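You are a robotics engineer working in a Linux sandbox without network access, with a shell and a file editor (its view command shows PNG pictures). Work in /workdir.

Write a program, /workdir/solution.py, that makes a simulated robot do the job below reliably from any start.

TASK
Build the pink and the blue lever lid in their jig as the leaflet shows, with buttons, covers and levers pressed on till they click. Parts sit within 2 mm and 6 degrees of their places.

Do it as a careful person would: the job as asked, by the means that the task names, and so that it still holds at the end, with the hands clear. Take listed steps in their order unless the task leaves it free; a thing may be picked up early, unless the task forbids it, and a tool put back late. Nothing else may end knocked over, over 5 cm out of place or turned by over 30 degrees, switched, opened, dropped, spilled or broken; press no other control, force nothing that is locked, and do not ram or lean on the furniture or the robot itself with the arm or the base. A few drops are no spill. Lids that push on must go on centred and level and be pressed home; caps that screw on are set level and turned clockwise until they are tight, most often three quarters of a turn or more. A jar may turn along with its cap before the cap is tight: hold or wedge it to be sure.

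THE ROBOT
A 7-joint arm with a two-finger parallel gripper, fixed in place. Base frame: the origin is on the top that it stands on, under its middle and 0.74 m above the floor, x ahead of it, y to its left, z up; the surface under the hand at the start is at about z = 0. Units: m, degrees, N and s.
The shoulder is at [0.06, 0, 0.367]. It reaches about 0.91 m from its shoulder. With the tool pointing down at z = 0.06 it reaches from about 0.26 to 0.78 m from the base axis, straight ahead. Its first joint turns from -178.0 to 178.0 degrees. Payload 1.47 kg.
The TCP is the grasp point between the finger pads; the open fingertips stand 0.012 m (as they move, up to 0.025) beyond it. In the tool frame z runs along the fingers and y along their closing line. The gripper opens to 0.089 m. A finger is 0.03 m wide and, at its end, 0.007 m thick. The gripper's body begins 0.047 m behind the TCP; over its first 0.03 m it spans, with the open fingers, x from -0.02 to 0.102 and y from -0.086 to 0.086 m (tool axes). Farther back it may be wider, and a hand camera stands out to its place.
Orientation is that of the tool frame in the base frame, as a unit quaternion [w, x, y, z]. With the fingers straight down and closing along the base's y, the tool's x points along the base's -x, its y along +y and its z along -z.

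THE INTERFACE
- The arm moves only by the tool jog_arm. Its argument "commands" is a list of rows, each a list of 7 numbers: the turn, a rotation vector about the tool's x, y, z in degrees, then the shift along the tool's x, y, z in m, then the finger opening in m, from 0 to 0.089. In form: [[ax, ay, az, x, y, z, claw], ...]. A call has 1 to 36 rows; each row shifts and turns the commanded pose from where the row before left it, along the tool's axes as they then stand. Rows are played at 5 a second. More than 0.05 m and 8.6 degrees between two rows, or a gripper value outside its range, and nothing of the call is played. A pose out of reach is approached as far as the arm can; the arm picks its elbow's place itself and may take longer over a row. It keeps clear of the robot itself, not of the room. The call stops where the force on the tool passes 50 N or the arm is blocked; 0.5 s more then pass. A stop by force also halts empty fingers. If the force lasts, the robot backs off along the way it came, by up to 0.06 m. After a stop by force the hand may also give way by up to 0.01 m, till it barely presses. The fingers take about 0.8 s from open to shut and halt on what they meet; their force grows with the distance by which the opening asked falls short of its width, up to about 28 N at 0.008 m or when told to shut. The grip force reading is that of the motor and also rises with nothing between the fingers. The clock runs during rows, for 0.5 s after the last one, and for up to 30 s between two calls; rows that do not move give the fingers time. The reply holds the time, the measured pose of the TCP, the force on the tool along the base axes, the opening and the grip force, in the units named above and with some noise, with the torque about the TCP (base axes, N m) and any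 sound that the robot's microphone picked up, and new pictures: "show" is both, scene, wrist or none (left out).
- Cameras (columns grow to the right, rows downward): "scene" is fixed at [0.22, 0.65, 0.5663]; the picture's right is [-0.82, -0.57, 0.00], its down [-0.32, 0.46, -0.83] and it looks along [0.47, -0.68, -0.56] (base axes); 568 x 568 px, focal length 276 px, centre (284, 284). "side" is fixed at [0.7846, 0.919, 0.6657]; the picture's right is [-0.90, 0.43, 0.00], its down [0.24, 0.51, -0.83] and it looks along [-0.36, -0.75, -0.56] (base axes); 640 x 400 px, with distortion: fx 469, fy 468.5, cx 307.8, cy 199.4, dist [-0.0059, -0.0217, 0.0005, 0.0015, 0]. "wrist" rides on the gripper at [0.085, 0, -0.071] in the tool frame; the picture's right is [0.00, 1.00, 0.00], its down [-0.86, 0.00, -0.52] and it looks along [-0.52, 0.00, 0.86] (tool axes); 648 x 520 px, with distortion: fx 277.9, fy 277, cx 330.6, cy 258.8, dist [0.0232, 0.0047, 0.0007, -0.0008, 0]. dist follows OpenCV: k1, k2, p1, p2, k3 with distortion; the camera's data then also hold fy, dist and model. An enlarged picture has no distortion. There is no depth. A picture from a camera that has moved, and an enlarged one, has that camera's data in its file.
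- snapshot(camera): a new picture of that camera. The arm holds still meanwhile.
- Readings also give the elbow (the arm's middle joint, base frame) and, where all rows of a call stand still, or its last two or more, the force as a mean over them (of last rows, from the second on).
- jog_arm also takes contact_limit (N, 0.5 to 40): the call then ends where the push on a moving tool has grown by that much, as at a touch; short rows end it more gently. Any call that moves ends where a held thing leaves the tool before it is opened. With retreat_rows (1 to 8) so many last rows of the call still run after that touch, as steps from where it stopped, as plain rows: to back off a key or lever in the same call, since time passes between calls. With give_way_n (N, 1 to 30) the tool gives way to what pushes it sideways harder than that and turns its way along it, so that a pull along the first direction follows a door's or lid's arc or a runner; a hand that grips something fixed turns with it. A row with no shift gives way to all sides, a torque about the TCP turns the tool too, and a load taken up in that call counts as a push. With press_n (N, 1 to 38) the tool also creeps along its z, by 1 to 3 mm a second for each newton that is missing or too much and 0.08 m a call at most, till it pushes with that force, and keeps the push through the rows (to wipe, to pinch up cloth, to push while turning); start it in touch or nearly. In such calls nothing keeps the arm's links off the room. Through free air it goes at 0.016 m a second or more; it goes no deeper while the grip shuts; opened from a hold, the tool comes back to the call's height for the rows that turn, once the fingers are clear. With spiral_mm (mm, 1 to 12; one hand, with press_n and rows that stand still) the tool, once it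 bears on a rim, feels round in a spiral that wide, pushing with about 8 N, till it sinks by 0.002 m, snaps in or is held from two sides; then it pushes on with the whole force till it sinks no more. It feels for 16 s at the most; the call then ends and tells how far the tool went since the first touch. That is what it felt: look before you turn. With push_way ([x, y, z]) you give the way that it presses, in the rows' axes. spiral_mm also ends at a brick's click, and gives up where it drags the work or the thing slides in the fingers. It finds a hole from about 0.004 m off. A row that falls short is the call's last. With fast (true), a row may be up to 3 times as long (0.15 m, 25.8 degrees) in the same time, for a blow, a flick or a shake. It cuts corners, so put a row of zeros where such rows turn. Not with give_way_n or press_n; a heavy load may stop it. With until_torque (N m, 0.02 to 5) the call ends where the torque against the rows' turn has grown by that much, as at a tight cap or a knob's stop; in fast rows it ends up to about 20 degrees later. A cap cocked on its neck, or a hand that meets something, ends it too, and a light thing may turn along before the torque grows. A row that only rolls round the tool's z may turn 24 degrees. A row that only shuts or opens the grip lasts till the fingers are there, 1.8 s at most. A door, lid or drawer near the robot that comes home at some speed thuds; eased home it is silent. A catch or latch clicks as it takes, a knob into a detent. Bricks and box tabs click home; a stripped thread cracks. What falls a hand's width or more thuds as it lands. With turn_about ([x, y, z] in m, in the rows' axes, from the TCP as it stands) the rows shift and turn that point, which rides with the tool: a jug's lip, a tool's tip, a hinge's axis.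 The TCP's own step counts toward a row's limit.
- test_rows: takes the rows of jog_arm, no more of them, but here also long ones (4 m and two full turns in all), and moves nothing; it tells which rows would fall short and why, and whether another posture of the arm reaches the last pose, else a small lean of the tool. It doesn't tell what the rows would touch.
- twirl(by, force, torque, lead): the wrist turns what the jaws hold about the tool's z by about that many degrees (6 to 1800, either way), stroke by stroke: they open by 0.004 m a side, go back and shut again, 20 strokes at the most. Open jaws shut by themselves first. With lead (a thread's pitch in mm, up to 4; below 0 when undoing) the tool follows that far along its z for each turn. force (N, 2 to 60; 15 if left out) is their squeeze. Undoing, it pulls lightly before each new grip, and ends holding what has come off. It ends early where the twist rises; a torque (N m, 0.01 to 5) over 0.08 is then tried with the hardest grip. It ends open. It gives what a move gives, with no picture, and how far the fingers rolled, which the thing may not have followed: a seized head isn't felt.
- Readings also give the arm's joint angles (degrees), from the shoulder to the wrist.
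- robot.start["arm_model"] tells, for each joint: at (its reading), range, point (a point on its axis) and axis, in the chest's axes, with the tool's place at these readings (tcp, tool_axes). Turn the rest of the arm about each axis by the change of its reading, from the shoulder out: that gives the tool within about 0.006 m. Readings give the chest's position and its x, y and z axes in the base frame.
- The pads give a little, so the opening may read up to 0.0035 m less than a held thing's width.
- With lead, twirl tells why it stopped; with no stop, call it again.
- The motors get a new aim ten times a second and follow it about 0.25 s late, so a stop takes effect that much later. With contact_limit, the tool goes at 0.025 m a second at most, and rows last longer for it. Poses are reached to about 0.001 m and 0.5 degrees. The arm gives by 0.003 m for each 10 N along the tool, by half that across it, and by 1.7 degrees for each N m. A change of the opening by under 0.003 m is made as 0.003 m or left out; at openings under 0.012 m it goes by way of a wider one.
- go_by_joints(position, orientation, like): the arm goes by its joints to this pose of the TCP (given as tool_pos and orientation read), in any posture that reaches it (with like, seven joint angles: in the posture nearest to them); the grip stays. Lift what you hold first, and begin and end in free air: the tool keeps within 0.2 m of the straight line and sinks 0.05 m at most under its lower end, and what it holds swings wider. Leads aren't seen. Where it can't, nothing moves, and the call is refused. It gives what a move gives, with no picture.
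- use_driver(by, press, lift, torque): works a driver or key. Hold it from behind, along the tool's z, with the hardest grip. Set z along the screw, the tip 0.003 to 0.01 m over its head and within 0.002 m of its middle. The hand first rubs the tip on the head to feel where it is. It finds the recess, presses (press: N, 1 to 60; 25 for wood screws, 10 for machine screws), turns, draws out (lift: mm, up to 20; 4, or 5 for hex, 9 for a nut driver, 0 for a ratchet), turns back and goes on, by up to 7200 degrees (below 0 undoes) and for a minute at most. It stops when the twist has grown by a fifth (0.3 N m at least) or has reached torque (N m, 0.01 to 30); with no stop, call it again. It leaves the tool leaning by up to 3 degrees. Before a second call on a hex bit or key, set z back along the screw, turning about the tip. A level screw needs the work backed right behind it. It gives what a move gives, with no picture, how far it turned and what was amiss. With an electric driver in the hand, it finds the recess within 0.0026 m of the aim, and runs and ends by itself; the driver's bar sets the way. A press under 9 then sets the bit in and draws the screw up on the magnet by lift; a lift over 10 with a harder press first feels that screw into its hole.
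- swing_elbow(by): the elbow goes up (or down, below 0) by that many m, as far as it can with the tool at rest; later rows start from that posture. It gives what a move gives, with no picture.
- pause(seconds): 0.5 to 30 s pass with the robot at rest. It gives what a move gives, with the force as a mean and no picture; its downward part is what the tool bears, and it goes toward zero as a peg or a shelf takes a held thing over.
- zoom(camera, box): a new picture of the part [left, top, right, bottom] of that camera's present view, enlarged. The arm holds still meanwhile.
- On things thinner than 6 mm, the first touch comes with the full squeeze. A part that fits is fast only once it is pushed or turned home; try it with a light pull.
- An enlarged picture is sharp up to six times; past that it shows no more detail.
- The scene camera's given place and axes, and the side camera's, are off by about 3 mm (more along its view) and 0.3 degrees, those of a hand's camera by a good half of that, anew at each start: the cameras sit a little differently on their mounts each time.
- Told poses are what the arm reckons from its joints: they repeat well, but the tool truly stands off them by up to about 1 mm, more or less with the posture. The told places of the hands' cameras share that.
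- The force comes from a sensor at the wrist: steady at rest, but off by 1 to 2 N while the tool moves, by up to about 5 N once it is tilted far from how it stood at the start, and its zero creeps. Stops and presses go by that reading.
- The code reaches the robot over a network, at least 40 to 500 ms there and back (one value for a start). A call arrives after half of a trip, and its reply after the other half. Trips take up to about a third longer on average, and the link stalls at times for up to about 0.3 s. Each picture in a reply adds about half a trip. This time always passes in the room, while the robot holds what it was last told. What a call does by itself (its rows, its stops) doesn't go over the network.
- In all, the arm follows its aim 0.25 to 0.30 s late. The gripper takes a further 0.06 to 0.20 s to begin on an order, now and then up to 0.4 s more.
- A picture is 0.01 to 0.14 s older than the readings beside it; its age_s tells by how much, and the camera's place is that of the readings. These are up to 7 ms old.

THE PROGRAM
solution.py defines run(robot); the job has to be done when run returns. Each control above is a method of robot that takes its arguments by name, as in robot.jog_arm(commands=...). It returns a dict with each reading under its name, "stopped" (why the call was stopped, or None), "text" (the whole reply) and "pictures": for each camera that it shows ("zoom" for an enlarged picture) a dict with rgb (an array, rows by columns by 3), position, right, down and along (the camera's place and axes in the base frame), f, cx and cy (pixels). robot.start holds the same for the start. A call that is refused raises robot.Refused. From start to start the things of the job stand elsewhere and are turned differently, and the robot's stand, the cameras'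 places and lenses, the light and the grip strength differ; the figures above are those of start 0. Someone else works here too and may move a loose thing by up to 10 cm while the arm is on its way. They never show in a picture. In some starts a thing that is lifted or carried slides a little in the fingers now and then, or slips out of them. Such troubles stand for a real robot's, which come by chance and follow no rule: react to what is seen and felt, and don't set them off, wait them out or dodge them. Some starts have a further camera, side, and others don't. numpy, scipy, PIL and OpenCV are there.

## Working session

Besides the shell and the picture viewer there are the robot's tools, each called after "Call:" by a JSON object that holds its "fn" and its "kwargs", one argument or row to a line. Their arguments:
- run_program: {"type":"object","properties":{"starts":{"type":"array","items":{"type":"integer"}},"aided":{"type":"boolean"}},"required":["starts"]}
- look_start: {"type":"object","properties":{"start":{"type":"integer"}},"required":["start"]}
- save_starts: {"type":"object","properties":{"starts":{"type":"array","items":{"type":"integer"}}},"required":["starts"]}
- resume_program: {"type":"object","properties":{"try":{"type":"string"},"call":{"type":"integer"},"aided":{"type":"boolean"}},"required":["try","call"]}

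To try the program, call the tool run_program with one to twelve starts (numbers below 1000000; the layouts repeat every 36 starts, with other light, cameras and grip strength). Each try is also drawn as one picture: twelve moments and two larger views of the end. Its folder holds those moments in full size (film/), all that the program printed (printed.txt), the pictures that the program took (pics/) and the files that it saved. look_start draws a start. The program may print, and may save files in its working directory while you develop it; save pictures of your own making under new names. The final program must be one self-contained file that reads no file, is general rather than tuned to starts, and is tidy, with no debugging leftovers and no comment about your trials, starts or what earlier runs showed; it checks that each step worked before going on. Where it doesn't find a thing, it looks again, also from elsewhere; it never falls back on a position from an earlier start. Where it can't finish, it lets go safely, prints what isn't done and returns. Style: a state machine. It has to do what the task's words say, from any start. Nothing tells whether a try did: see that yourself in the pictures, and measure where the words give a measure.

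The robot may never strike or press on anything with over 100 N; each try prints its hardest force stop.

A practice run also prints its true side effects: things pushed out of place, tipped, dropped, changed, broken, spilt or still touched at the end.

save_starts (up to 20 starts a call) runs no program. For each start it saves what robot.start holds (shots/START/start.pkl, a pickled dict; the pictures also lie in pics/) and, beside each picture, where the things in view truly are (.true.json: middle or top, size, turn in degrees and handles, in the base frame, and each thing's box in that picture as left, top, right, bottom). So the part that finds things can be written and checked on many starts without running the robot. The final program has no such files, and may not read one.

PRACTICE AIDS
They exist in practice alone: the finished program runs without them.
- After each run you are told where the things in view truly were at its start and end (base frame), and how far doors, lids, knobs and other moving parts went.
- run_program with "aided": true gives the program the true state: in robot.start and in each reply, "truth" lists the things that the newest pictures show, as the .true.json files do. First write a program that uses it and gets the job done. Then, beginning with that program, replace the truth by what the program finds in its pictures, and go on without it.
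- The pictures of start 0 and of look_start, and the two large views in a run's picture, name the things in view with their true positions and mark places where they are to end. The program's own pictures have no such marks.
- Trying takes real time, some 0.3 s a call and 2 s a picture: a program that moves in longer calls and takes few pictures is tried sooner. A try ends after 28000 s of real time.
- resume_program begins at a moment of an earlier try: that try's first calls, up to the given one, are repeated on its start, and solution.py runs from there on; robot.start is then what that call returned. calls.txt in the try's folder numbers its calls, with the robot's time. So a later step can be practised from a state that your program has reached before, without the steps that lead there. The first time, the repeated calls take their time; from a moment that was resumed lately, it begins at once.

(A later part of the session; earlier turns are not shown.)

```bash
cd /workdir; cat dev/src/d_arm.py dev/src/f_moving.py
```

```text
# --------------------------------------------------------------------- arm

PIVOT = 60 * X
OPEN = 89


def polar(pose):
    """A hand pose as azimuth, radius, height, two leans and spin; at no spin the camera is outermost."""
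    offset = place_of(pose) - PIVOT
    local = turned(Z, -heading_of(offset)) @ pose
    lean = swing(-Z, local[:3, 2])
    spin = heading_of((frame(turn=-lean) @ local)[:3, 0])
    return np.array([heading_of(offset), norm(offset[:2]), offset[2], lean[0], lean[1], spin])


def from_polar(azimuth, radius, height, roll, pitch, spin):
    return (frame(PIVOT + compass(azimuth) * radius + Z * height, Z * azimuth) @ frame(turn=(roll, pitch, 0))
            @ turned(Z, spin) @ turned(X, 180))


def sweep(start, goal, step=36):
    """The poses of an arc round the robot, close enough together for rows of a move."""
    first, last = polar(start), polar(goal)
    change = last - first
    length = norm([np.radians(change[0]) * max(first[1], last[1]), change[1], change[2]])
    angle = abs(change[0] + change[5]) + norm(change[3:5]) + abs(change[0]) * np.radians(norm(last[3:5]) + norm(change[3:5]))
    count = int(max(1, np.ceil(length / step), np.ceil(angle / 8)))
    return [from_polar(*first + change * (k + 1) / count) for k in range(count)]


def line(start, goal, step=36):
    """The poses of a straight move."""
    change = inverse(start) @ goal
    shift, turn = place_of(change), turn_of(change)
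    count = int(max(1, np.ceil(norm(shift) / step), np.ceil(norm(turn) / 8)))
    return [start @ frame(shift * (k + 1) / count, turn * (k + 1) / count) for k in range(count)]


def between(first, last):
    """The postures of a straight move by the joints, with both ends."""
    return list(np.linspace(first, last, 2 + int((abs(last - first) * [4, 4, 3, 3, 2, 2, 1]).max() / 8)))


def raised(pose, by):
    return frame(Z * by) @ pose


class Chain:
    """The arm's joints, from the model that the robot gives of itself."""

    def __init__(self, start, tool):
        model, chest = start["arm_model"], np.array(start["chest axes"])
        self.zero, self.tool = np.array(model["at"]), tool
        self.low, self.high = np.array(model["range"]).T + [[6], [-6]]
        self.low[3] = 36  # short of the stretched elbow
        self.points = (np.array(model["point"]) @ chest + start["chest position"]) * 1000
        self.axes = unit(np.array(model["axis"]) @ chest)

    def forward(self, joints):
        """The tool's pose, and each joint's place and axis."""
        pose, points, axes = SAME, [], []
        for point, axis, angle in zip(self.points, self.axes, joints - self.zero):
            points.append(moved(pose, point))
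            axes.append(pose[:3, :3] @ axis)
            step = turned(axis, angle)
            step[:3, 3] = point - step[:3, :3] @ point
            pose = pose @ step
        return pose @ self.tool, np.array(points), np.array(axes)

    def solve(self, goal, joints, rounds=6, ease=np.ones(7)):
        """The posture near this one that reaches the goal within the joints' ranges, or None."""
        for _ in range(rounds):
            pose, points, axes = self.forward(joints)
            twist = cv2.Rodrigues(goal[:3, :3] @ pose[:3, :3].T)[0].ravel()
            error = np.r_[place_of(goal) - place_of(pose), 200 * twist]
            if norm(error) < 0.5:
                return joints if (joints > self.low).all() and (joints < self.high).all() else None
            effect = np.c_[np.cross(axes, place_of(pose) - points), 200 * axes].T * ease
            step = ease * np.degrees(effect.T @ np.linalg.solve(effect @ effect.T + 30 * np.eye(6), error))
            joints = joints + step / max(1, abs(step).max() / 20)
        return None

    def plain(self, goal):
        """The posture for a goal that keeps the elbow upright, or None."""
        azimuth, radius, *_, spin = polar(goal)
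        guess = np.array([azimuth, radius / 10 - 15, 0, 200 - radius / 5, 0, radius / 12, -spin])
        return self.solve(goal, guess, 25, np.array([1, 1, 0.3, 1, 1, 1, 1]))

    def follow(self, poses, joints):
        """The postures in which the arm would pass the poses, or None."""
        postures = []
        for pose in poses:
            joints = self.solve(pose, joints)
            if joints is None:
                return None
            postures.append(joints)
        return postures

    def balls(self, joints):
        """Rows of (x, y, z, radius) that cover the arm from the upper arm to the wrist."""
        tool, points, axes = self.forward(joints)
        wrist = moved(tool, -255 * Z)
        links = ((points[1], points[2], 60), (points[3], points[5], 66), (points[5], wrist, 58),
                 (wrist, moved(tool, -160 * Z), 48), (points[3] - 45 * axes[3], points[3] + 45 * axes[3], 58))
        return np.vstack([np.c_[np.linspace(a, b, 6), np.full(6, radius)] for a, b, radius in links])


class Arm:
    """The robot's controls in millimetres. The aim is the pose that the robot was last told."""

    def __init__(self, robot):
        self.robot = robot
        self.clicks = 0
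        self.read(robot.start)
        self.aim, self.claw = self.pose, min(self.gap, OPEN)
        self.chain = Chain(robot.start, self.pose)

    def read(self, reply):
        turn = Rotation.from_quat(np.roll(reply["orientation"], -1)).as_rotvec(degrees=True)
        self.pose = frame(np.array(reply["tool_pos"]) * 1000, turn)
        self.joints = np.array(reply["joint angles"], float)
        self.gap = reply["finger_gap"] * 1000
        self.force = np.array(reply.get("mean force", reply["wrist_force"]), float)
        self.stopped = reply["stopped"]
        self.clicks += any(sound in str(reply.get("heard", "")) for sound in ("snap", "click"))
        trace(self, reply)  #dbg

    def play(self, poses, claw=None, **options):
        """Goes through the poses; False if the robot stopped on the way."""
        if claw in (None, self.claw) and len(poses) == 1 and np.allclose(poses[0], self.aim, atol=0.01):
            return True
        self.claw = self.claw if claw is None else claw
        for first in range(0, len(poses), 36):
            path = [self.aim, *poses[first:first + 36]]
            steps = [inverse(a) @ b for a, b in zip(path, path[1:])]
            rows = [[*turn_of(step).tolist(), *(place_of(step) / 1000).tolist(), self.claw / 1000] for step in steps]
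            self.read(self.robot.jog_arm(commands=rows, **options))
            self.aim = path[-1]
            if self.stopped:
                self.aim = self.pose.copy()
                if "contact_limit" in options:
                    way = unit(place_of(path[-1]) - place_of(path[0]))
                    self.aim = frame(way * (way @ (place_of(self.pose) - place_of(path[0])))) @ path[0]
                return False
        return True

    def go(self, goal, step=36, **options):
        """A straight move through free air, after which aim and pose have to agree."""
        arrived = self.play(line(self.aim, goal, step), **options)
        self.trim()
        return arrived

    def trim(self):
        """Draws the aim toward the pose, so that small errors in keeping track of it die away."""
        error = inverse(self.aim) @ self.pose
        share = 1 if norm(place_of(error)) > 2.5 else 0.12
        self.aim = self.aim @ frame(share * place_of(error), share * turn_of(error))

    def feel(self, goal, limit, step=3):
        """A slow straight move that ends at a touch; True if it touched."""
        return not self.play(line(self.aim, goal, step), contact_limit=limit)

    def grip(self, claw):
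        self.play([self.aim], claw)

    def rest(self):
        self.read(self.robot.pause(seconds=0.5))

    def take_posture(self, joints):
        """Goes straight by the joints; where the robot declines that, the hand takes the same way by rows."""
        goal = self.chain.forward(joints)[0]
        turn = np.roll(Rotation.from_matrix(goal[:3, :3]).as_quat(), 1)
        try:
            self.read(self.robot.go_by_joints(position=(place_of(goal) / 1000).tolist(), orientation=turn.tolist(),
                                              like=joints.tolist()))
        except self.robot.Refused:
            note('REFUSED', joints)  #dbg
            stops = [self.aim, *(self.chain.forward(posture)[0] for posture in between(self.joints, joints)[1:])]
            return self.play([pose for a, b in zip(stops, stops[1:]) for pose in line(a, b)])
        self.aim = self.pose if self.stopped else goal
        return not self.stopped
# ------------------------------------------------------------------ moving

class Trouble(Exception):
    """A step did not go as it should."""


class Room:
    """The things that are known to be there."""

    def __init__(self):
        self.stand = Thing("stand", STAND, SAME, 4)
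        self.things = [self.stand, Thing("pole", POLE, frame((-100, 163, 0)), 5)]

    def named(self, name):
        return [thing for thing in self.things if thing.name == name]

    def screens(self, *but):
        return [thing for thing in self.things if thing not in but and thing.name != "walls"]

    def clearance(self, balls, but=()):
        """How far the balls are from the table and the things, beyond the margins; 40 at most."""
        points, radii = balls[:, :3], balls[:, 3]
        least = min(40, (points[:, 2] - 2 * radii.clip(0, 4) - (radii - 4).clip(0)).min())
        for thing in self.things:
            if thing not in but:
                near = norm(points - thing.middle, axis=1) - radii < thing.shape.radius + thing.margin + least
                if near.any():
                    distances = thing.shape.distance(moved(inverse(thing.pose), points[near])) - radii[near]
                    least = min(least, distances.min() - thing.margin)
        return least


class Pilot:
    """Plans and makes the moves that keep clear of the room. A load is a shape and its pose in the hand."""
    CRUISE = 12
    TOP = 330

    def __init__(self, arm, room):
        self.arm, self.room = arm, room
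        self.load = None

    def hand_clearance(self, pose, gap, load=None, but=()):
        balls = hand_balls(round(gap))
        if load:
            balls = np.vstack([balls, np.c_[moved(load[1], load[0].corners), np.zeros(len(load[0].corners))]])
        return self.room.clearance(np.c_[moved(pose, balls[:, :3]), balls[:, 3]], but)

    def arm_clearance(self, joints):
        return self.room.clearance(self.arm.chain.balls(joints), [self.room.stand])

    def passable(self, postures, gap):
        """Whether the way is free; toward its ends the hand may come closer than while cruising."""
        poses = [self.arm.chain.forward(joints)[0] for joints in postures]
        gone = np.r_[0, np.cumsum(norm(np.diff(place_of(np.array(poses)), axis=0), axis=1))]
        first, last = (self.hand_clearance(pose, gap, self.load) - 1.5 for pose in (poses[0], poses[-1]))
        needs = np.minimum(self.CRUISE, np.minimum(first + 0.1 * gone, last + 0.1 * (gone[-1] - gone)))
        least = min(0, self.arm_clearance(postures[0]) - 3)
        return (all(self.hand_clearance(pose, gap, self.load) >= need for pose, need in zip(poses, needs))
                and all(self.arm_clearance(joints) >= least for joints in postures))

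    def route(self, goal, gap):
        """The lowest way to the goal, as poses that lead up, postures that lead across and poses that lead down."""
        chain, aim = self.arm.chain, self.arm.aim
        ends = polar(aim), polar(goal)
        if (abs(ends[1] - ends[0]) < [10, 120, 120, 20, 20, 45]).all():
            postures = chain.follow([aim, *line(aim, goal, 12)], self.arm.joints)
            if postures and self.passable(postures, gap):
                return line(aim, goal), [], []
        level = max(ends[0][2], ends[1][2], 70)
        heights = sorted({min(level + rise, max(level, self.TOP)) for rise in (0, 30, 70, 130, 330)})
        for height, (near, far), upright in product(heights, ((0, 999), (300, 580), (300, 400)), (False, True)):
            first, last = (from_polar(azimuth, np.clip(radius, near, far), height, *np.array(lean) * (not upright), spin)
                           for azimuth, radius, _, *lean, spin in ends)
            up = chain.follow([aim, *sweep(aim, first, 18)], self.arm.joints)
            posture = chain.plain(last) if up else None
            down = posture is not None and chain.follow(sweep(last, goal, 18), posture)
            if down and self.passable(up + between(up[-1], posture) + down, gap):
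                across = np.linspace(up[-1], posture, 2 + int(abs(posture - up[-1])[0] / 70))[1:]
                return sweep(aim, first), across, sweep(last, goal)
        return None

    def travel(self, goal, claw=None):
        """Goes to the goal, with the fingers at this opening."""
        arm = self.arm
        route = self.route(goal, max(arm.gap, claw or 0))
        if route is None:
            raise Trouble("no free way for the arm")
        up, across, down = route
        if not (arm.play(up, claw) and all(arm.take_posture(joints) for joints in across) and arm.play(down)):
            raise Trouble(f"the arm {arm.stopped}")
        arm.trim()


class Eye:
    """The hand's camera."""
    WIDE = (168, 20, 492, 280)

    def __init__(self, robot, arm):
        self.robot, self.arm = robot, arm
        self.plain = View(robot.start["pictures"]["wrist"])
        self.mount = inverse(arm.pose) @ self.plain.pose

    def preview(self, pose):
        """The plain view's geometry with the hand in this pose."""
        self.plain.pose = pose @ self.mount
        return self.plain

    def take(self, window):
        picture = self.robot.zoom(camera="wrist", box=[int(side) for side in window])["pictures"]["zoom"]
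        hand = Thing("hand", hand_shape(round(self.arm.gap)), self.arm.pose)
        view = View(picture, self.arm.pose @ self.mount, [hand])
        keep(view, self.arm)  #dbg
        return view

    def look(self, points):
        """A picture, taken at rest, that just holds the points."""
        self.arm.rest()
        plain = self.preview(self.arm.pose)
        pixels = plain.project(points)
        size = plain.size * np.clip((np.ptp(pixels, axis=0) / plain.size).max(), 1 / 6, 0.98)
        corner = np.clip((pixels.min(0) + pixels.max(0) - size) / 2, 1, plain.size - size - 1)
        return self.take([*corner, *(corner + size)])
```

```bash
cd /workdir/dev; cat build.py dbg.py survey_main.py dv.py truth.py; cat t8.py
```

```text
import sys,glob
parts=[open(f).read() for f in sorted(glob.glob('/workdir/dev/src/*.py'))]
src='\n\n'.join(p.rstrip('\n')+'\n' for p in parts)
if sys.argv[1:]==['final']:
    src=''.join(l for l in src.splitlines(True) if not l.rstrip().endswith('#dbg'))
else:
    src+='\n'+open('/workdir/dev/dbg.py').read()+''.join('\n'+open(f).read() for f in sys.argv[1:])
compile(src,'solution.py','exec'); open('/workdir/solution.py','w').write(src)
import pickle as _pk, time as _tm
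_N=[0]; _T0=_tm.time(); np.set_printoptions(precision=1,suppress=True,linewidth=220)
def show(T): return np.r_[place_of(T),turn_of(T)].round(1)
def note(*a):
    with open('log.txt','a') as f: print(*a,file=f)
def trace(arm,r):
    note('   t%.1f'%r.get('time',0),polar(arm.pose).round(1),'J',arm.joints.round(0),'F',arm.force.round(1),'g%.1f'%arm.gap,r.get('heard',''),r['stopped'] or '', 'REACH' if 'reach' in r['text'] else '')
def keep(view,arm):
    _N[0]+=1; note('   view',_N[0])
    cv2.imwrite('v%03d.png'%_N[0],view.rgb[...,::-1])
    _pk.dump(dict(f=view.focal,cx=view.centre[0]+.5,cy=view.centre[1]+.5,pose=view.pose,hand=arm.pose,gap=arm.gap),open('v%03d.pkl'%_N[0],'wb'))
def run(robot):
    arm=Arm(robot); room=Room(); pilot=Pilot(arm,room); eye=Eye(robot,arm)
    f=find_leaflet([View(p) for p in robot.start['pictures'].values()])
    L=f.pose
    room.things+=[Thing('leaflet',LEAFLET,L,8),Thing('walls',WALLS,L,10)]
    note('leaflet',show(L),f.support); _pk.dump(L,open('leaflet.pkl','wb'))
    g=moved(L,np.array(list(product(range(-540,541,30),range(-70,560,30),[0]))))
    r=norm(g-PIVOT,axis=1)
    spots=g[(r<850)&(LEAFLET.distance(moved(inverse(L),g))>12)&(STAND.distance(g+Z*85)>5)]
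    mid=heading_of(moved(L,(0,300,0))-PIVOT)
    cands=[]
    for az,rad,spin in product(mid+np.arange(-100,61,10),(230,300,380,470,560,650),(0,-80,80,-155,155)):
        P=from_polar(az,rad,305,0,0,spin)
        if pilot.hand_clearance(P,OPEN)<12: continue
        v=eye.preview(P); u=v.project(spots)
        ok=((u>np.array(eye.WIDE[:2])+12)&(u<np.array(eye.WIDE[2:])-12)).all(1)
        ok[ok]=v.shows(spots[ok]+Z*4,room.screens())
        cands.append((P,ok))
    note(len(cands),'cands',_tm.time()-_T0)
    left=np.ones(len(spots),bool); chosen=[]
    while cands and len(chosen)<12:
        k=int(np.argmax([(ok&left).sum() for P,ok in cands])); P,ok=cands.pop(k)
        if (ok&left).sum()<3: break
        j=arm.chain.plain(P)
        if j is None or pilot.arm_clearance(j)<10: continue
        left&=~ok; chosen.append(P)
    chosen.sort(key=lambda P:polar(P)[0])
    for P in chosen:
        note('to',polar(P),arm.chain.plain(P))
        try: pilot.travel(P,OPEN)
        except Trouble as e: print(e); note(e); continue
        arm.rest(); eye.take(eye.WIDE)
    print(len(chosen),'views; left',left.sum(),'of',len(spots),'%.0f s'%(_tm.time()-_T0))
import json,glob,sys,pickle,time,os
_src=''.join(open(f).read() for f in sorted(glob.glob('/workdir/dev/src/*.py')))
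exec(compile(_src,'/tmp/all.py','exec')); open('/tmp/all.py','w').write(_src)
np.set_printoptions(precision=2,suppress=True,linewidth=200)
def picture(f):
    j=json.load(open(f.replace('.png','.json'))); j['rgb']=cv2.imread(f)[...,::-1].copy()
    return j
def load(f,mount=SAME):
    v=View(picture(f)); v.told=v.pose; v.pose=v.pose@mount; return v
def overlay(view,items,sc=1.0,text=None,col=(0,255,0)):
    im=cv2.resize(view.rgb[...,::-1],None,fx=sc,fy=sc,interpolation=cv2.INTER_AREA if sc<1 else cv2.INTER_CUBIC).copy()
    items=[t if isinstance(t,Thing) else Thing('',*t) for t in items]
    for k,t in enumerate(items):
        P,n=sight_lines(view,t.shape,t.pose,[it for j,it in enumerate(items) if j!=k])
        for u in view.project(P): cv2.circle(im,tuple(int(a) for a in ((u+.5)*sc-.5)*16),9,col,-1,cv2.LINE_AA,4)
    if text: cv2.putText(im,str(text),(3,14),0,.5,(0,255,255),1,cv2.LINE_AA)
    return im
def sheet(ims,cols=3,out='/tmp/a.png'):
    h=max(i.shape[0] for i in ims); w=max(i.shape[1] for i in ims); cols=min(cols,len(ims))
    S=np.zeros((h*((len(ims)+cols-1)//cols),w*cols,3),np.uint8)
    for k,i in enumerate(ims): S[k//cols*h:k//cols*h+i.shape[0],k%cols*w:k%cols*w+i.shape[1]]=i
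    cv2.imwrite(out,S)
def show(T): return np.r_[place_of(T),turn_of(T)].round(2)
CAM=np.eye(4); CAM[:3,:3]=Rotation.from_matrix(np.array([[0,1,0],[-0.8563,0,-0.5165],[-0.5165,0,0.8563]]).T).as_matrix(); CAM[:3,3]=(85,0,-71)
def hand_of(v): return v.told@inverse(CAM)
def trace(*a): pass
def start(i): return pickle.load(open(f'/workdir/shots/{i}/start.pkl','rb'))
class Dummy:
    class Refused(Exception): pass
    def __init__(s,i): s.start=start(i)
def saved(f):
    d=pickle.load(open(f.replace('.png','.pkl'),'rb')); d['rgb']=cv2.imread(f)[...,::-1].copy()
    v=View(d,d['pose'],[Thing('hand',hand_shape(round(d['gap'])),d['hand'])]); v.hand=d['hand']; v.gap=d['gap']; v.name=f; return v
import json,glob,numpy as np
def things(i):
    out=[]
    for f in sorted(glob.glob(f'/workdir/shots/{i}/pics/*.true.json')):
        for t in json.load(open(f))['things']:
            if not any(o['name']==t['name'] and np.linalg.norm(np.array(o['centre'])-t['centre'])<0.004 for o in out): out.append(t)
    return out
from dv import *
from truth import things
ims=[]; J=pickle.load(open('jigs.pkl','rb'))
for d in sys.argv[1:]:
    i=int(d.split('start')[1]); L=pickle.load(open(d+'/leaflet.pkl','rb')); T=things(i)
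    for f in sorted(glob.glob(d+'/v*.png')):
        v=saved(f); t=time.time()
        jf=fit(JIG,J[i],[v],(5,5,0,0,0,1)); lf=fit(LEAFLET,L,[v],(5,5,0,0,0,1))
        scr=[Thing('leaflet',LEAFLET,lf.pose,7),Thing('stand',STAND,SAME,8),Thing('jig',JIG,jf.pose,2.5)]
        r,db=sightings(v,list(KINDS.values()),scr,L)
        out=[]
        for x in r:
            k=min(T,key=lambda t:norm(np.array(t['centre'])*1000-x.middle)); e=norm(np.array(k['centre'])*1000-x.middle)
            ok=k['name'].split()[-1]==x.name and e<9 and tilt_of(x.pose)<30 and (KINDS[x.name].is_round or abs(wrapped(heading_of(x.pose[:3,0])-k['yaw']))<6)
            if not ok and not(x.name=='rest' and e>15): out.append(f"{x.name} {x.colour} {show(x.pose)} {x.info} ~{k['name']} {e:.0f} yaw{k['yaw']}")
        print(f[-22:],len(r),len(db),round(time.time()-t,1),*out,sep=' | ')
        im=overlay(v,r,.75,f[-22:])
        for p in db: cv2.circle(im,tuple((v.project(p)*.75).astype(int)),12,(0,0,255),2)
        for x in r: cv2.putText(im,x.name+' '+x.colour,tuple((v.project(x.middle)*.75).astype(int)+[10,-15]),0,.4,(0,255,255),1)
        if r or db: ims.append(im)
sheet(ims,5)
```

```bash
cd /workdir; ls start0/pics runs/014_start0 runs/016_start2 runs/013_start0 | head -120; cat runs/014_start0/calls.txt | cut -c1-200 | head -40; cat dev/lib1.py | head -120
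```

```text
runs/013_start0:
calls.txt
film
film.png
pics
printed.txt
solution.py

runs/014_start0:
calls.txt
film
film.png
pics
printed.txt
solution.py

runs/016_start2:
calls.txt
film
film.png
leaflet.pkl
log.txt
pics
printed.txt
solution.py
v001.pkl
v001.png
v002.pkl
v002.png
v003.pkl
v003.png
v004.pkl
v004.png
v005.pkl
v005.png
v006.pkl
v006.png
v007.pkl
v007.png
v008.pkl
v008.png
v009.pkl
v009.png
v010.pkl
v010.png
v011.pkl
v011.png

start0/pics:
000_scene.json
000_scene.png
000_side.json
000_side.png
000_wrist.json
000_wrist.png
1 3.9 s go_by_joints
2 7.0 s jog_arm
3 8.1 s jog_arm
4 9.0 s jog_arm
5 9.9 s jog_arm
6 10.8 s jog_arm
7 11.7 s jog_arm
8 12.5 s jog_arm
9 13.4 s jog_arm
10 14.3 s jog_arm
11 15.2 s jog_arm
12 16.6 s jog_arm
13 17.5 s jog_arm
14 18.6 s jog_arm
15 20.4 s jog_arm
16 21.4 s jog_arm
17 22.2 s jog_arm
18 22.4 s zoom
19 23.7 s jog_arm
20 24.5 s jog_arm
21 25.8 s jog_arm
22 26.9 s jog_arm
23 27.0 s zoom
24 28.4 s jog_arm
25 29.7 s jog_arm
26 30.6 s jog_arm
27 31.8 s jog_arm
28 32.7 s jog_arm
29 34.0 s jog_arm
30 36.1 s jog_arm
31 37.0 s jog_arm
32 38.6 s jog_arm
33 39.5 s jog_arm
34 40.4 s jog_arm
35 41.3 s jog_arm
36 42.2 s jog_arm
37 43.1 s jog_arm
38 43.2 s zoom
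39 44.5 s jog_arm
40 45.4 s jog_arm
import numpy as np, pickle
from scipy.spatial.transform import Rotation as Ro
np.set_printoptions(precision=4,suppress=True,linewidth=200)
def quatR(q): return Ro.from_quat([q[1],q[2],q[3],q[0]]).as_matrix()
def rot(ax,d): return Ro.from_euler(ax,d,degrees=True).as_matrix()
def down(yaw,lean=0.0): return rot('z',yaw)@rot('y',180-lean)
def split(p,R):
    az=np.degrees(np.arctan2(p[1],p[0]-.06)); L=rot('z',-az)@R
    c=np.cross([0,0,-1],L[:,2]); s=np.linalg.norm(c); t=c*np.arctan2(s,-L[2,2])/max(s,1e-9)
    M=rot('x',180)@Ro.from_rotvec(-t).as_matrix()@L
    return np.array([az,np.hypot(p[0]-.06,p[1]),p[2],t[0],t[1],np.degrees(np.arctan2(M[1,0],M[0,0]))])
def join(c):
    a=np.radians(c[0]); return np.array([.06+c[1]*np.cos(a),c[1]*np.sin(a),c[2]]),rot('z',c[0])@Ro.from_rotvec([c[3],c[4],0]).as_matrix()@rot('x',180)@rot('z',c[5])
class Arm:
    def __init__(s,robot):
        s.robot=robot; s.take(robot.start); s.sync(); s.grip=min(.089,round(s.r['finger_gap'],3))
    def take(s,r):
        s.r=r; s.p=np.array(r['tool_pos']); s.R=quatR(r['orientation']); return r
    def sync(s): s.ap,s.aR=s.p.copy(),s.R.copy()
    def play(s,poses,**kw):
        rows=[]
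        for p,R in poses:
            rows.append([*map(float,np.degrees(Ro.from_matrix(s.aR.T@R).as_rotvec())),*map(float,s.aR.T@(p-s.ap)),float(s.grip)]); s.ap,s.aR=np.array(p,float),R
        for i in range(0,len(rows),36):
            r=s.take(s.robot.jog_arm(commands=rows[i:i+36],**kw))
            if r['stopped']: break
        extra=[l for l in r['text'].split('\n') if l.split(':')[0] not in ('time','tool_pos','orientation','wrist_force','ft_torque','finger_gap','gripper_force','joint angles','elbow','chest position','chest axes',"joints allow a turn about the tool's z of")]
        print('t%.0f'%r['time'],s.p,'err',((s.p-s.ap)*1000).round(1),'F',r['wrist_force'],'gap',r['finger_gap'],r['gripper_force'],np.round(r['joint angles']).astype(int),extra or '')
        if r['stopped'] or 'press_n' in kw or np.linalg.norm(s.p-s.ap)>.004: s.sync()
        return r
    def line(s,p,R=None,step=.04,grip=None,**kw):
        if grip is not None: s.grip=grip
        if R is None: R=s.aR
        p=np.array(p,float); rv=Ro.from_matrix(s.aR.T@R).as_rotvec()
        n=int(max(1,np.ceil(np.linalg.norm(p-s.ap)/step),np.ceil(np.degrees(np.linalg.norm(rv))/8)))
        return s.play([(s.ap+(p-s.ap)*k/n,s.aR@Ro.from_rotvec(rv*k/n).as_matrix()) for k in range(1,n+1)],**kw)
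    def by(s,d,**kw): return s.line(s.ap+d,**kw)
    def z(s,z,**kw): return s.line([s.ap[0],s.ap[1],z],**kw)
    def arc(s,p,R,grip=None,**kw):
        if grip is not None: s.grip=grip
        a,b=split(s.ap,s.aR),split(np.array(p),R); n=1
        while True:
            P=[join(a+(b-a)*k/n) for k in range(n+1)]
            if all(np.linalg.norm(u[0]-v[0])<.045 and Ro.from_matrix(u[1].T@v[1]).magnitude()<np.radians(8) for u,v in zip(P,P[1:])): break
            n+=1
        return s.play(P[1:],**kw)
    def hop(s,p,R,h=.1,**kw):
        if s.ap[2]<h-.002: s.z(h)
        s.arc([p[0],p[1],max(h,p[2])],R,**kw)
        if p[2]<h: s.line(p)
    def shut(s,g): s.grip=g; return s.play([(s.ap,s.aR)])
    def joints(s,p,R,like):
        x=Ro.from_matrix(R).as_quat()
        r=s.take(s.robot.go_by_joints(position=list(map(float,p)),orientation=[float(x[3]),*map(float,x[:3])],like=list(map(float,like)))); s.ap,s.aR=np.array(p,float),R; print('joints',s.p,r['joint angles']); return r
    def zoom_at(s,P,half):
        pos=s.p+s.R@[0.085,0,-0.071]; ax=s.R@np.array([[0,1,0],[-0.856,0,-0.517],[-0.517,0,0.856]]).T
        v=ax.T@(np.array(P)-pos); u=[330.6+278*v[0]/v[2],258.8+277*v[1]/v[2]]
        return s.robot.zoom(camera='wrist',box=[int(u[0]-half*1.246),int(u[1]-half),int(u[0]+half*1.246),int(u[1]+half)])
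    def zoom_fixed(s,cam,P,half):
        pic=s.robot.start['pictures'][cam] if cam in s.robot.start['pictures'] else SCENE
        u=proj(pic,P); h,w=pic['rgb'].shape[:2]; return s.robot.zoom(camera=cam,box=[int(u[0]-half*w/h),int(u[1]-half),int(u[0]+half*w/h),int(u[1]+half)])
    def settle(s,p,tol=.0003,n=8):
        for k in range(n):
            e=np.array(p)-s.p; e[2]=0
            if np.linalg.norm(e)<tol: break
            s.by(e*.7)
SCENE=dict(position=np.array([0.22,0.65,0.5663]),right=[-0.8212,-0.5706,0.0],down=[-0.3215,0.4627,-0.8261],along=[0.4714,-0.6784,-0.5635],f=276.5,cx=284,cy=284,rgb=np.zeros((568,568)))
def proj(pic,P):
    v=np.array([pic['right'],pic['down'],pic['along']])@(np.array(P)-pic['position']); return np.array([pic['cx'],pic['cy']])+pic['f']*v[:2]/v[2]
def tip(g): return .012+.055*(np.sqrt(1-(.6448-(.089-g)/.11)**2)-.7644)
def pick(a,P,yaw,tz,w,op=None,h=.11):
    a.hop([P[0],P[1],tz+tip(w)],down(yaw),grip=op or min(.089,w+.025),h=h); a.settle([P[0],P[1],0]); a.shut(0); a.shut(0)
    off=np.array([P[0],P[1],0])-a.p; off=a.R.T@off; off[1]=0; a.z(h); return off
```

View /workdir/start0/pics/000_side.png

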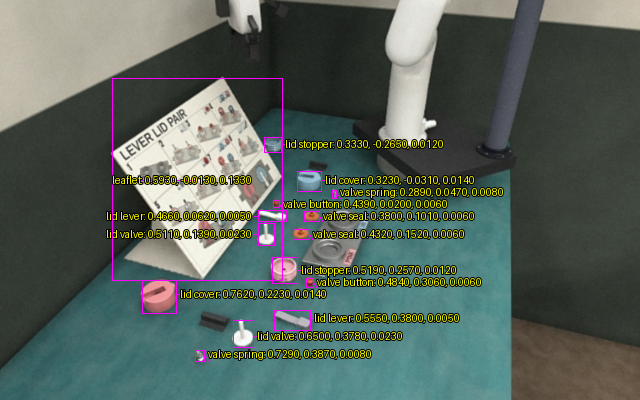

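```bash
cd /workdir; for d in 008 009 011 012 013; do echo "=== $d"; sed -n '/^def run/,$p' runs/${d}_start0/solution.py | cut -c1-220; done | head -220
```

```text
=== 008
def run(robot):
    a=Arm(robot); N=np.array([.3333,.17,0])
    def put(off,yaw,z0,z1,lim=4,N=N):
        R=down(yaw); p=N-R@off
        a.hop([p[0],p[1],z0],R,h=.12); a.settle(p); a.zoom_at(a.p+[0,0,-.025],80)
        print('DOWN'); a.z(z1,step=.003,contact_limit=lim)
    def press(n,rows=8,**kw):
        print('PRESS',n); r=a.play([(a.ap,a.aR)]*rows,press_n=n,**kw); print([k for k in r if k not in robot.start]); return r
    def leave(g):
        a.shut(g); a.z(.12); a.zoom_at(N+[0,0,.05],80)
    print('BUTTON'); off=pick(a,[.484,.3063],220,.002,.014); put(off,220,.089,.07)
    press(5); press(10); press(20); press(30); a.zoom_fixed('scene',N+[0,0,.05],24); leave(.025)
    print('COVER'); a.z(.12); off=pick(a,[.323,-.031],142,.010,.06,h=.12); put(off,135.08,.092,.06)
    press(5); press(10); press(20); press(30); a.zoom_fixed('scene',N+[0,0,.05],24); leave(.08)
    print('LEVER'); a.hop([.44,.088,.09],down(-44)); a.zoom_at([.466,.062,.005],70)
=== 009
def run(robot):
    a=Arm(robot); N=np.array([.3333,.17,0])
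    def put(off,yaw,z0,z1,lim=4,N=N):
        R=down(yaw); p=N-R@off
        a.hop([p[0],p[1],z0],R,h=.12); a.settle(p,n=4)
        print('DOWN'); a.z(z1,step=.003,contact_limit=lim)
    def press(n,rows=6,**kw):
        print('PRESS',n); r=a.play([(a.ap,a.aR)]*rows,press_n=n,**kw); return r
    def leave(g):
        a.shut(g); a.z(.12); a.zoom_at(N+[0,0,.05],80)
    def thumb(yaw,z0,N=N):
        a.hop([N[0],N[1],z0],down(yaw),h=.12,grip=0); print('DOWN');a.z(z0-.02,step=.003,contact_limit=3)
        for n in (5,10,15,20,25,30,38):
            if 'heard' in press(n): break
        press(5)
        a.z(.12); a.zoom_at(N+[0,0,.05],80); a.zoom_fixed('scene',N+[0,0,.05],24)
    print('BUTTON'); off=pick(a,[.484,.3063],220,.002,.014); put(off,220,.089,.07)
    press(5); leave(.019); thumb(220,.096)
    print('COVER'); a.z(.12); off=pick(a,[.323,-.031],142,.010,.06,h=.12); put(off,135.08,.10,.06)
    press(5); leave(.08); thumb(225,.1)
    print('LEVER'); a.hop([.44,.088,.09],down(-44),grip=.04); a.zoom_at([.466,.062,.005],70)
    d=np.array([np.cos(np.radians(-44)),np.sin(np.radians(-44)),0])
    off=pick(a,np.array([.466,.062,0])-d*.030,-44,.0015,.018,h=.12); a.zoom_at(a.p+a.R@[-.01,0,.02],90)
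=== 011
def run(robot):
    a=Arm(robot); N=np.array([.3333,.17,0])
    def reset():
        a.by([0,0,.001]); q=np.array(a.r['joint angles']); a.joints(a.p,a.aR,[q[0]+q[2],q[1],0,q[3],0,q[5],q[6]])
    def put(off,yaw,z0,z1,lim=4,N=N):
        R=down(yaw); p=N-R@off
        a.hop([p[0],p[1],z0],R,h=.12); a.settle(p,n=2)
        print('DOWN'); a.z(z1,step=.003,contact_limit=lim)
    def press(n,rows=6,**kw):
        print('PRESS',n); r=a.play([(a.ap,a.aR)]*rows,press_n=n,**kw); return r
    def leave(g):
        a.shut(g); a.z(.12); reset()
    def thumb(yaw,z0,N=N):
        a.hop([N[0],N[1],z0],down(yaw),h=.12,grip=0); print('DOWN');a.z(z0-.02,step=.003,contact_limit=3)
        for n in (5,10,15,20,25,30,38):
            if 'heard' in press(n): break
        press(5)
        a.z(.12); reset()
    print('BUTTON'); off=pick(a,[.484,.3063],220,.002,.014); put(off,220,.089,.07)
    press(5); leave(.019); thumb(220,.096)
    print('COVER'); a.z(.12); off=pick(a,[.323,-.031],142,.010,.06,h=.12); put(off,-44.92,.10,.06)
    press(5); leave(.08); thumb(225,.1); a.zoom_at(N+[0,0,.05],80)
    print('LEVER'); 
    d=np.array([np.cos(np.radians(-44)),np.sin(np.radians(-44)),0])
    off=pick(a,np.array([.466,.062,0])-d*.030,-44,.0015,.018,h=.12); reset()
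    d=np.array([np.cos(np.radians(-44.92)),np.sin(np.radians(-44.92)),0])
    a.hop(N-d*.0474+[0,0,.105],down(-44.92),h=.12); a.zoom_at(a.p+a.R@[-.02,0,.03],90); a.zoom_fixed('scene',N+[0,0,.06],24)
=== 012
def run(robot):
    a=Arm(robot); N=np.array([.3333,.17,0]); a.grip=0
    def press(n,rows=6,**kw):
        print('PRESS',n); r=a.play([(a.ap,a.aR)]*rows,press_n=n,**kw); return r
    d=np.array([np.cos(np.radians(-44.92)),np.sin(np.radians(-44.92)),0])
    a.line(N-d*.0474+[0,0,.1],down(-44.92))
    a.z(.08,step=.003,contact_limit=2); a.zoom_at(a.p+a.R@[-.02,0,.03],90); a.zoom_fixed('scene',N+[0,0,.06],24)
    a.shut(.035); a.z(.12); a.line(N+[0,0,.12]); a.zoom_at(N+[0,0,.06],90); a.zoom_fixed('scene',N+[0,0,.06],24)
    P=N+d*.010
    a.hop([P[0],P[1],.1],down(225),h=.12,grip=0); print('DOWN');a.z(.08,step=.003,contact_limit=3)
    for n in (5,10,15,20,25,30,38):
        if 'heard' in press(n): break
    press(5)
    a.z(.12); a.zoom_at(N+[0,0,.05],80); a.zoom_fixed('scene',N+[0,0,.05],24)
=== 013
def run(robot):
    a=Arm(robot); a.grip=0; N=np.array([.3333,.17,0])
    M=frame((-0.77,1.87,-4.23),(0,.14,-.03))
    def H():
        T=np.eye(4); T[:3,:3]=a.R; T[:3,3]=a.p*1000; return T
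    def go(T,**kw): return a.line(T[:3,3]/1000,T[:3,:3],**kw)
    def press(n,rows=6,**kw):
        print('PRESS',n); r=a.play([(a.ap,a.aR)]*rows,press_n=n,**kw); return r
    show=lambda T:np.r_[place_of(T),turn_of(T)].round(2)
    C=frame((333.64,170.78,38.34),(0,0,-46.94))
    def look(L,spread,gap):
        v=View(a.zoom_at(a.p+a.R@[-.02,0,.03],90)['pictures']['zoom'],M); h=H()
        f=fit(LEVER,L,[v],spread,[(Shape(finger_pieces(gap)),h)],axes=h); print('lever',show(inverse(C)@f.pose),f.support,show(inverse(h)@v.told)); return f.pose
    L=look(frame((324.21,181.73,80.56),(-1.59,-4.1,-44.54)),(3,.3,1.5,.5,2,.5),18); G=inverse(L)@H()
    go(C@frame((-20.2,0,35))@G); go(C@frame((-20.2,0,34))@G); L=look(H()@inverse(G),(1,.3,1,.5,1,.5),18)
    go(C@frame((-20.2,0,22))@G,step=.003,contact_limit=3); print('at',show(inverse(C)@H()@inverse(G)))
    a.by(a.aR@[-.0012,0,0]); L=look(H()@inverse(G),(1,.3,1,.5,1,.5),18)
    a.shut(.035); a.z(.12); a.line(N+[0,0,.12]); look(L,(2,1,2,2,5,2),35); a.zoom_fixed('scene',N+[0,0,.06],24)
    P=moved(C,[9,0,0])/1000
    a.hop([P[0],P[1],.1],down(225),h=.12,grip=0); print('DOWN');a.z(.08,step=.003,contact_limit=3)
    for n in (5,10,15,20,25,30,38):
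        if 'heard' in press(n): break
    press(5)
    a.z(.12); look(L,(2,1,2,2,5,2),0); a.zoom_fixed('scene',N+[0,0,.05],24)
```

```bash
cd /workdir; for d in 004 005 006 007; do echo "=== $d"; sed -n '/^def run/,$p' runs/${d}_start0/solution.py | cut -c1-220; done | head -150; cat dev/plan.py | head -60
```

```text
=== 004
def run(robot):
    a=Arm(robot)
    r=jgo(a,[0.33,0.22,0.33],down(-90)); print(r['text'])
    a.go([0.33,0.3,0.15])
    def row(*c,n=1,**kw):
        p0=a.p;R0=a.R
        r=a.take(robot.jog_arm(commands=[list(c)]*n,**kw)); print('row',c,n,'moved',R0.T@(a.p-p0)*1000,np.degrees(Ro.from_matrix(R0.T@a.R).as_rotvec()).round(2),a.p,r['joint angles'],r['finger_gap'],r['time'])
    for k in range(3): row(0,0,0,0,0,0,.089)
    row(0,0,0,0,0,0,.089,n=5)
    for k in range(4): row(0,0,0,.0003,0,0,.089)
    for k in range(4): row(0,0,0,-.0003,0,0,.089)
    for k in range(3): row(0,0,0,0,.001,0,.089)
    for k in range(3): row(0,0,0,0,-.001,0,.089)
    for k in range(3): row(0,0,0,0,0,.01,.089)
    for k in range(3): row(0,0,0,0,0,-.01,.089)
    row(0,0,8,0.04,0,0,.089)
    row(0,0,-8,0,0,0,.089)
    row(0,0,0,-0.04,0,0,.089)
    out=[]
    sc=robot.start['pictures']['scene']
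    for yaw,g in ((-151,.089),(-61,.089),(-151,.0),(119,.045)):
        if yaw==119: jgo(a,[0.33,0.42,0.35],down(yaw))
        a.go([0.33,0.42,0.35],down(yaw),grip=g); a.go([0.33,0.42,0.35],down(yaw))
        u=proj(sc,a.p+[0,0,.09]); z=robot.zoom(camera='scene',box=[int(u[0]-130),int(u[1]-170),int(u[0]+130),int(u[1]+90)])
        out.append((a.r,z['pictures']['zoom']))
    a.go([0.33,0.3,0.3],down(180),grip=.089)
    for yaw in (180,270,90,135):
        jgo(a,[0.36,0.23,0.2],down(yaw)) if yaw in (180,90) else a.go([0.36,0.23,0.2],down(yaw))
        a.go([0.36,0.23,0.12],down(yaw))
        z=a.zoom_at('wrist',[0.36,0.23,0.01],150); out.append((a.r,z['pictures']['zoom']))
        a.go([0.36,0.23,0.2],down(yaw))
    pickle.dump(out,open('out.pkl','wb'))
=== 005
def run(robot):
    a=Arm(robot); out=[]
    r=jgo(a,[0.36,0.25,0.33],down(225))
    a.go([0.36,0.25,0.2])
    def look(name,P,yaws,half,h=0.055,lean=0):
        P=np.array(P); az=np.degrees(np.arctan2(P[1],P[0]-.06))
        for y in yaws:
            R=down(az+y,lean); p=P-R@[0.012,0,h]
            a.go([a.p[0],a.p[1],max(a.p[2],0.1)]); a.go([p[0],p[1],max(p[2],0.1)],R); a.go(p,R)
            z=a.zoom_at('wrist',P,half); out.append((name,a.r,z['pictures']['zoom']))
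    look('pink',[0.395,0.265,0.015],[180,90,180,270],75,0.07)
    look('blue',[0.322,0.19,0.015],[270,180,90],75,0.07)
    look('stopper',[0.519,0.257,0.012],[90,180,270],58)
    look('button',[0.484,0.306,0.006],[270,90],44)
    look('lever',[0.555,0.38,0.005],[90,180,270],66)
    look('valve',[0.65,0.378,0.023],[270,90],56,.06)
    a.go([0.45,0.25,0.15],down(200))
    look('seal',[0.38,0.101,0.006],[180,90],44)
    look('spring',[0.289,0.047,0.008],[90,],44)
    look('cover',[0.323,-0.031,0.014],[90,135,180,270],70,.065)
    pickle.dump(out,open('out.pkl','wb'))
=== 006
def run(robot):
    a=Arm(robot); out=[]
    a.joints([0.36,0.25,0.33],down(220),[40,-15,0,132,0,63,0])
    def look(name,P,yaws,half,h=0.055,lean=0):
        P=np.array(P); az=np.degrees(np.arctan2(P[1],P[0]-.06))
        for y in yaws:
            R=down(az+y,lean); a.hop(P-R@[0.012,0,h],R); a.zoom_at(P,half)
    look('lever',[0.555,0.38,0.005],[90,180,270],66)
    look('lever',[0.555,0.38,0.005],[180],66,lean=25)
    look('rest',[0.665,0.31,0.005],[220],70,.07)
    look('seal',[0.38,0.101,0.006],[180,90],44)
    look('spring',[0.289,0.047,0.008],[90,],44)
    look('cover',[0.323,-0.031,0.014],[90,135,180,270],70,.065)
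    # show undersides
    def show(P,yaw,z,half,g=.089):
        a.hop([P[0],P[1],z],down(yaw),grip=g); a.shut(0); a.z(.12); a.zoom_at(a.p+[0,0,-.012],half)
        a.z(.3)
        T=np.array([0.30,0.53,0.50])
        a.arc([0.27,0.45,0.4],down(240))
        for lean in (60,100):
            R=down(240,-lean); a.arc([0.27,0.55,0.49],R)
            a.zoom_fixed('scene',a.p+R@[0,0,.012],half*1.6)
        a.arc([0.27,0.45,0.4],down(240))
        a.hop([P[0],P[1],z+.0005],down(yaw),h=.15); a.shut(g); a.z(.1)
    show([0.484,0.306],225,0.025,44,.04)
    show([0.519,0.257],215,0.030,80)
    show([0.555,0.38],131,0.025,80,.04)
    show([0.323,-0.031],142,0.028,90)
=== 007
def run(robot):
    a=Arm(robot); N=np.array([.33359,.16993,0])
    a.joints([0.40,0.25,0.33],down(220),[40,-15,0,132,0,63,0])
    def put(off,yaw,z0,z1,lim=4):
        R=down(yaw); p=N-R@off
        a.hop([p[0],p[1],z0],R,h=.11); a.settle(p); a.zoom_at(a.p+[0,0,-.025],70)
        print('DOWN'); a.z(z1,step=.003,contact_limit=lim); a.shut(a.grip)
    def leave(g):
        a.shut(g); a.z(.11); a.zoom_at(N+[0,0,.03],70)
    print('VALVE'); off=pick(a,[.5112,.1394],-45,.025,.007); put(off,-45,.07,.052); leave(.02)
    print('SEAL'); off=pick(a,[.4315,.1525],-45,.004,.014); put(off,-45,.088,.040); leave(.02)
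    print('STOPPER'); a.hop([.333,0,.12],down(170)); off=pick(a,[.333,-.265],140,.012,.051); a.hop([.3,0,.12],down(170)); put(off,180,.095,.045); leave(.07)
    print('SPRING'); off=pick(a,[.289,.047],180,.003,.012); put(off,180,.086,.055); leave(.017)
from dv import *
from truth import things
ims=[]
for i in range(18):
    im=np.full((480,480,3),255,np.uint8)
    def px(p): return (int(240-p[1]*.36),int(360-p[0]*.36))
    for r in (210,710): cv2.circle(im,px((60,0)),int(r*.36),(200,200,200),1)
    cv2.rectangle(im,px((145,205)),px((-145,-130)),(0,0,0),1)
    for t in things(i):
        c=np.array(t['centre'])*1000; s=np.array(t['size'])*1000
        R=turned(Z,t['yaw'])
        P=[c+moved(R,(a*s[0]/2,b*s[1]/2,0)) for a,b in((1,1),(1,-1),(-1,-1),(-1,1))]
        col={'lid valve':(0,150,0),'valve seal':(0,120,255),'lid stopper':(255,0,255),'valve spring':(0,0,0),'valve button':(0,0,255),'lid cover':(255,0,0),'lid lever':(150,150,0)}.get(t['name'],(100,100,100))
        cv2.polylines(im,[np.array([px(p) for p in P])],True,col,1)
    cv2.putText(im,str(i),(3,20),0,.7,(0,0,0),2)
    ims.append(im[:440])
sheet(ims,6)
```

```bash
cd /workdir; ls runs/013_start0/pics runs/011_start0/pics runs/002_start0/pics runs/003_start0/pics; cat dev/mont.py; cat runs/013_start0/printed.txt | cut -c1-250 | tail -30
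```

```text
runs/002_start0/pics:
000_scene.json
000_scene.png
000_side.json
000_side.png
000_wrist.json
000_wrist.png
001_zoom.json
001_zoom.png
002_zoom.json
002_zoom.png
003_zoom.json
003_zoom.png
004_zoom.json
004_zoom.png
005_zoom.json
005_zoom.png
006_zoom.json
006_zoom.png

runs/003_start0/pics:
000_scene.json
000_scene.png
000_side.json
000_side.png
000_wrist.json
000_wrist.png
002_wrist.json
002_wrist.png
003_wrist.json
003_wrist.png
008_zoom.json
008_zoom.png
013_zoom.json
013_zoom.png
018_zoom.json
018_zoom.png
022_zoom.json
022_zoom.png
027_zoom.json
027_zoom.png
032_zoom.json
032_zoom.png
037_zoom.json
037_zoom.png

runs/011_start0/pics:
177_zoom.json
177_zoom.png
197_zoom.json
197_zoom.png
198_zoom.json
198_zoom.png

runs/013_start0/pics:
199_zoom.json
199_zoom.png
202_zoom.json
202_zoom.png
205_zoom.json
205_zoom.png
209_zoom.json
209_zoom.png
210_zoom.json
210_zoom.png
225_zoom.json
225_zoom.png
226_zoom.json
226_zoom.png
import sys
from PIL import Image, ImageDraw
def mont(files,cols=3,w=None,out='/tmp/a.png',lab=True):
    ims=[Image.open(f).convert('RGB') for f in files]
    w=w or max(i.width for i in ims)
    ims=[i.resize((w,int(i.height*w/i.width)),Image.LANCZOS) for i in ims]
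    h=max(i.height for i in ims)
    W=Image.new('RGB',(w*min(cols,len(ims)),h*((len(ims)+cols-1)//cols)))
    for k,(m,f) in enumerate(zip(ims,files)):
        if lab: ImageDraw.Draw(m).text((3,3),'/'.join(f.split('/')[-3::2]),fill=(255,255,0))
        W.paste(m,((k%cols)*w,(k//cols)*h))
    W.save(out)
if __name__=='__main__': mont(sys.argv[3:],int(sys.argv[1]),int(sys.argv[2]))
t216 [0.2987 0.2064 0.0966] err [-0.  -0.6  9.1] F [-0.6, 0.5, -0.4] gap 0.0179 27.6 [  29    5   11  160   16   16 -108] ["stopped in row 3: the force on the tool changed by as much as was asked; the commanded pose now lies on the row's line, as far
at [-19.81  -0.34  31.02   0.03   0.06   0.14]
t216 [0.2994 0.2057 0.0967] err [-0.1  0.2  0.2] F [-0.8, 0.5, -0.5] gap 0.0179 27.8 [  29    5   11  160   16   16 -108] 
lever [-18.73  -0.17  32.05  -0.09  -1.22  -0.09] 0.6012108055852642 [ 84.47   1.33 -70.34 -24.32 -24.42  87.48]
t218 [0.2995 0.2055 0.0973] err [-0.  -0.   0.8] F [-0.8, 0.7, -0.5] gap 0.0347 0.0 [  29    5   11  160   16   17 -108] ['mean force: [-0.71, 0.57, -0.5]']
t219 [0.2986 0.2053 0.1206] err [-0.9 -0.2  0.6] F [-0.6, 0.4, -0.5] gap 0.0347 0.0 [  29   -1   11  160   15   22 -107] 
t220 [0.3333 0.1704 0.1206] err [0.  0.4 0.6] F [-0.7, 0.8, -0.5] gap 0.0347 0.1 [  24    1    6  158   13   23 -114] 
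lever [-19.27  -0.73  32.19   0.53  -2.42   2.24] 0.6075676237926899 [ 84.32   1.14 -70.32 -24.42 -24.41  87.48]
t223 [0.3399 0.1646 0.12  ] err [0.1 0.4 0. ] F [-0.5, 0.7, -0.5] gap 0.0 22.2 [ 24   0   6 159   1  21 -15] 
t224 [0.3395 0.1645 0.1   ] err [-0.3  0.3  0. ] F [-0.4, 0.7, -0.5] gap 0.0 22.3 [ 24   5   6 159  -1  16 -14] 
DOWN
t226 [0.3399 0.1649 0.0901] err [ 0.1  0.7 10.1] F [-0.4, 0.8, 0.0] gap 0.0 22.0 [ 24   8   6 158  -2  14 -14] ["stopped in row 6: the force on the tool changed by as much as was asked; the commanded pose now lies on the row's line, as far along as t
PRESS 5
t228 [0.3399 0.1648 0.09  ] err [ 0.  -0.1 -0.1] F [-1.3, 0.2, 2.8] gap 0.0 21.8 [ 24   8   6 158  -2  14 -13] ['mean force: [-1.81, 0.01, 4.71]']
PRESS 10
t230 [0.34   0.1649 0.09  ] err [0.1 0.1 0. ] F [-3.9, -1.1, 11.3] gap 0.0 21.8 [ 24   8   5 158  -2  14 -13] ['mean force: [-3.47, -0.94, 10.1]']
PRESS 15
t232 [0.34   0.1649 0.09  ] err [0. 0. 0.] F [-3.7, -0.8, 13.4] gap 0.0 22.4 [ 24   8   5 158  -2  14 -13] ['mean force: [-4.12, -1.16, 14.19]']
PRESS 20
t234 [0.3401 0.1649 0.09  ] err [0.1 0.  0. ] F [-6.0, -2.1, 22.0] gap 0.0 22.1 [ 24   8   5 158  -2  14 -13] ['mean force: [-5.54, -1.92, 20.2]']
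PRESS 25
t236 [0.3402 0.1649 0.0899] err [ 0.1  0.  -0.1] F [-6.8, -2.7, 24.8] gap 0.0 22.7 [ 24   8   5 158  -2  14 -13] ['mean force: [-6.8, -2.68, 24.52]']
PRESS 30
t238 [0.3403 0.1649 0.0899] err [0.1 0.  0. ] F [-7.8, -3.3, 27.8] gap 0.0 21.5 [ 24   8   6 158  -2  14 -13] ['mean force: [-8.35, -3.62, 29.65]']
PRESS 38
t239 [0.3404 0.1649 0.0899] err [0.1 0.  0. ] F [-11.2, -5.4, 39.2] gap 0.0 22.2 [ 24   8   6 158  -2  14 -13] ['mean force: [-10.79, -5.13, 37.86]']
PRESS 5
t241 [0.3402 0.1647 0.09  ] err [-0.2 -0.2  0.1] F [-0.6, 1.0, 4.5] gap 0.0 22.1 [ 24   8   6 158  -2  14 -13] ['mean force: [-1.42, 0.44, 7.15]']
t242 [0.3398 0.1648 0.1173] err [-0.4  0.1 -2.7] F [-0.5, 0.9, -0.7] gap 0.0 22.3 [ 24   1   7 159   0  20 -15] 
lever [-19.28   2.97  29.54  -5.1    0.33   1.84] 0.28899404831980524 [ 86.15   0.56 -70.21 -24.44 -24.52  87.46]
```

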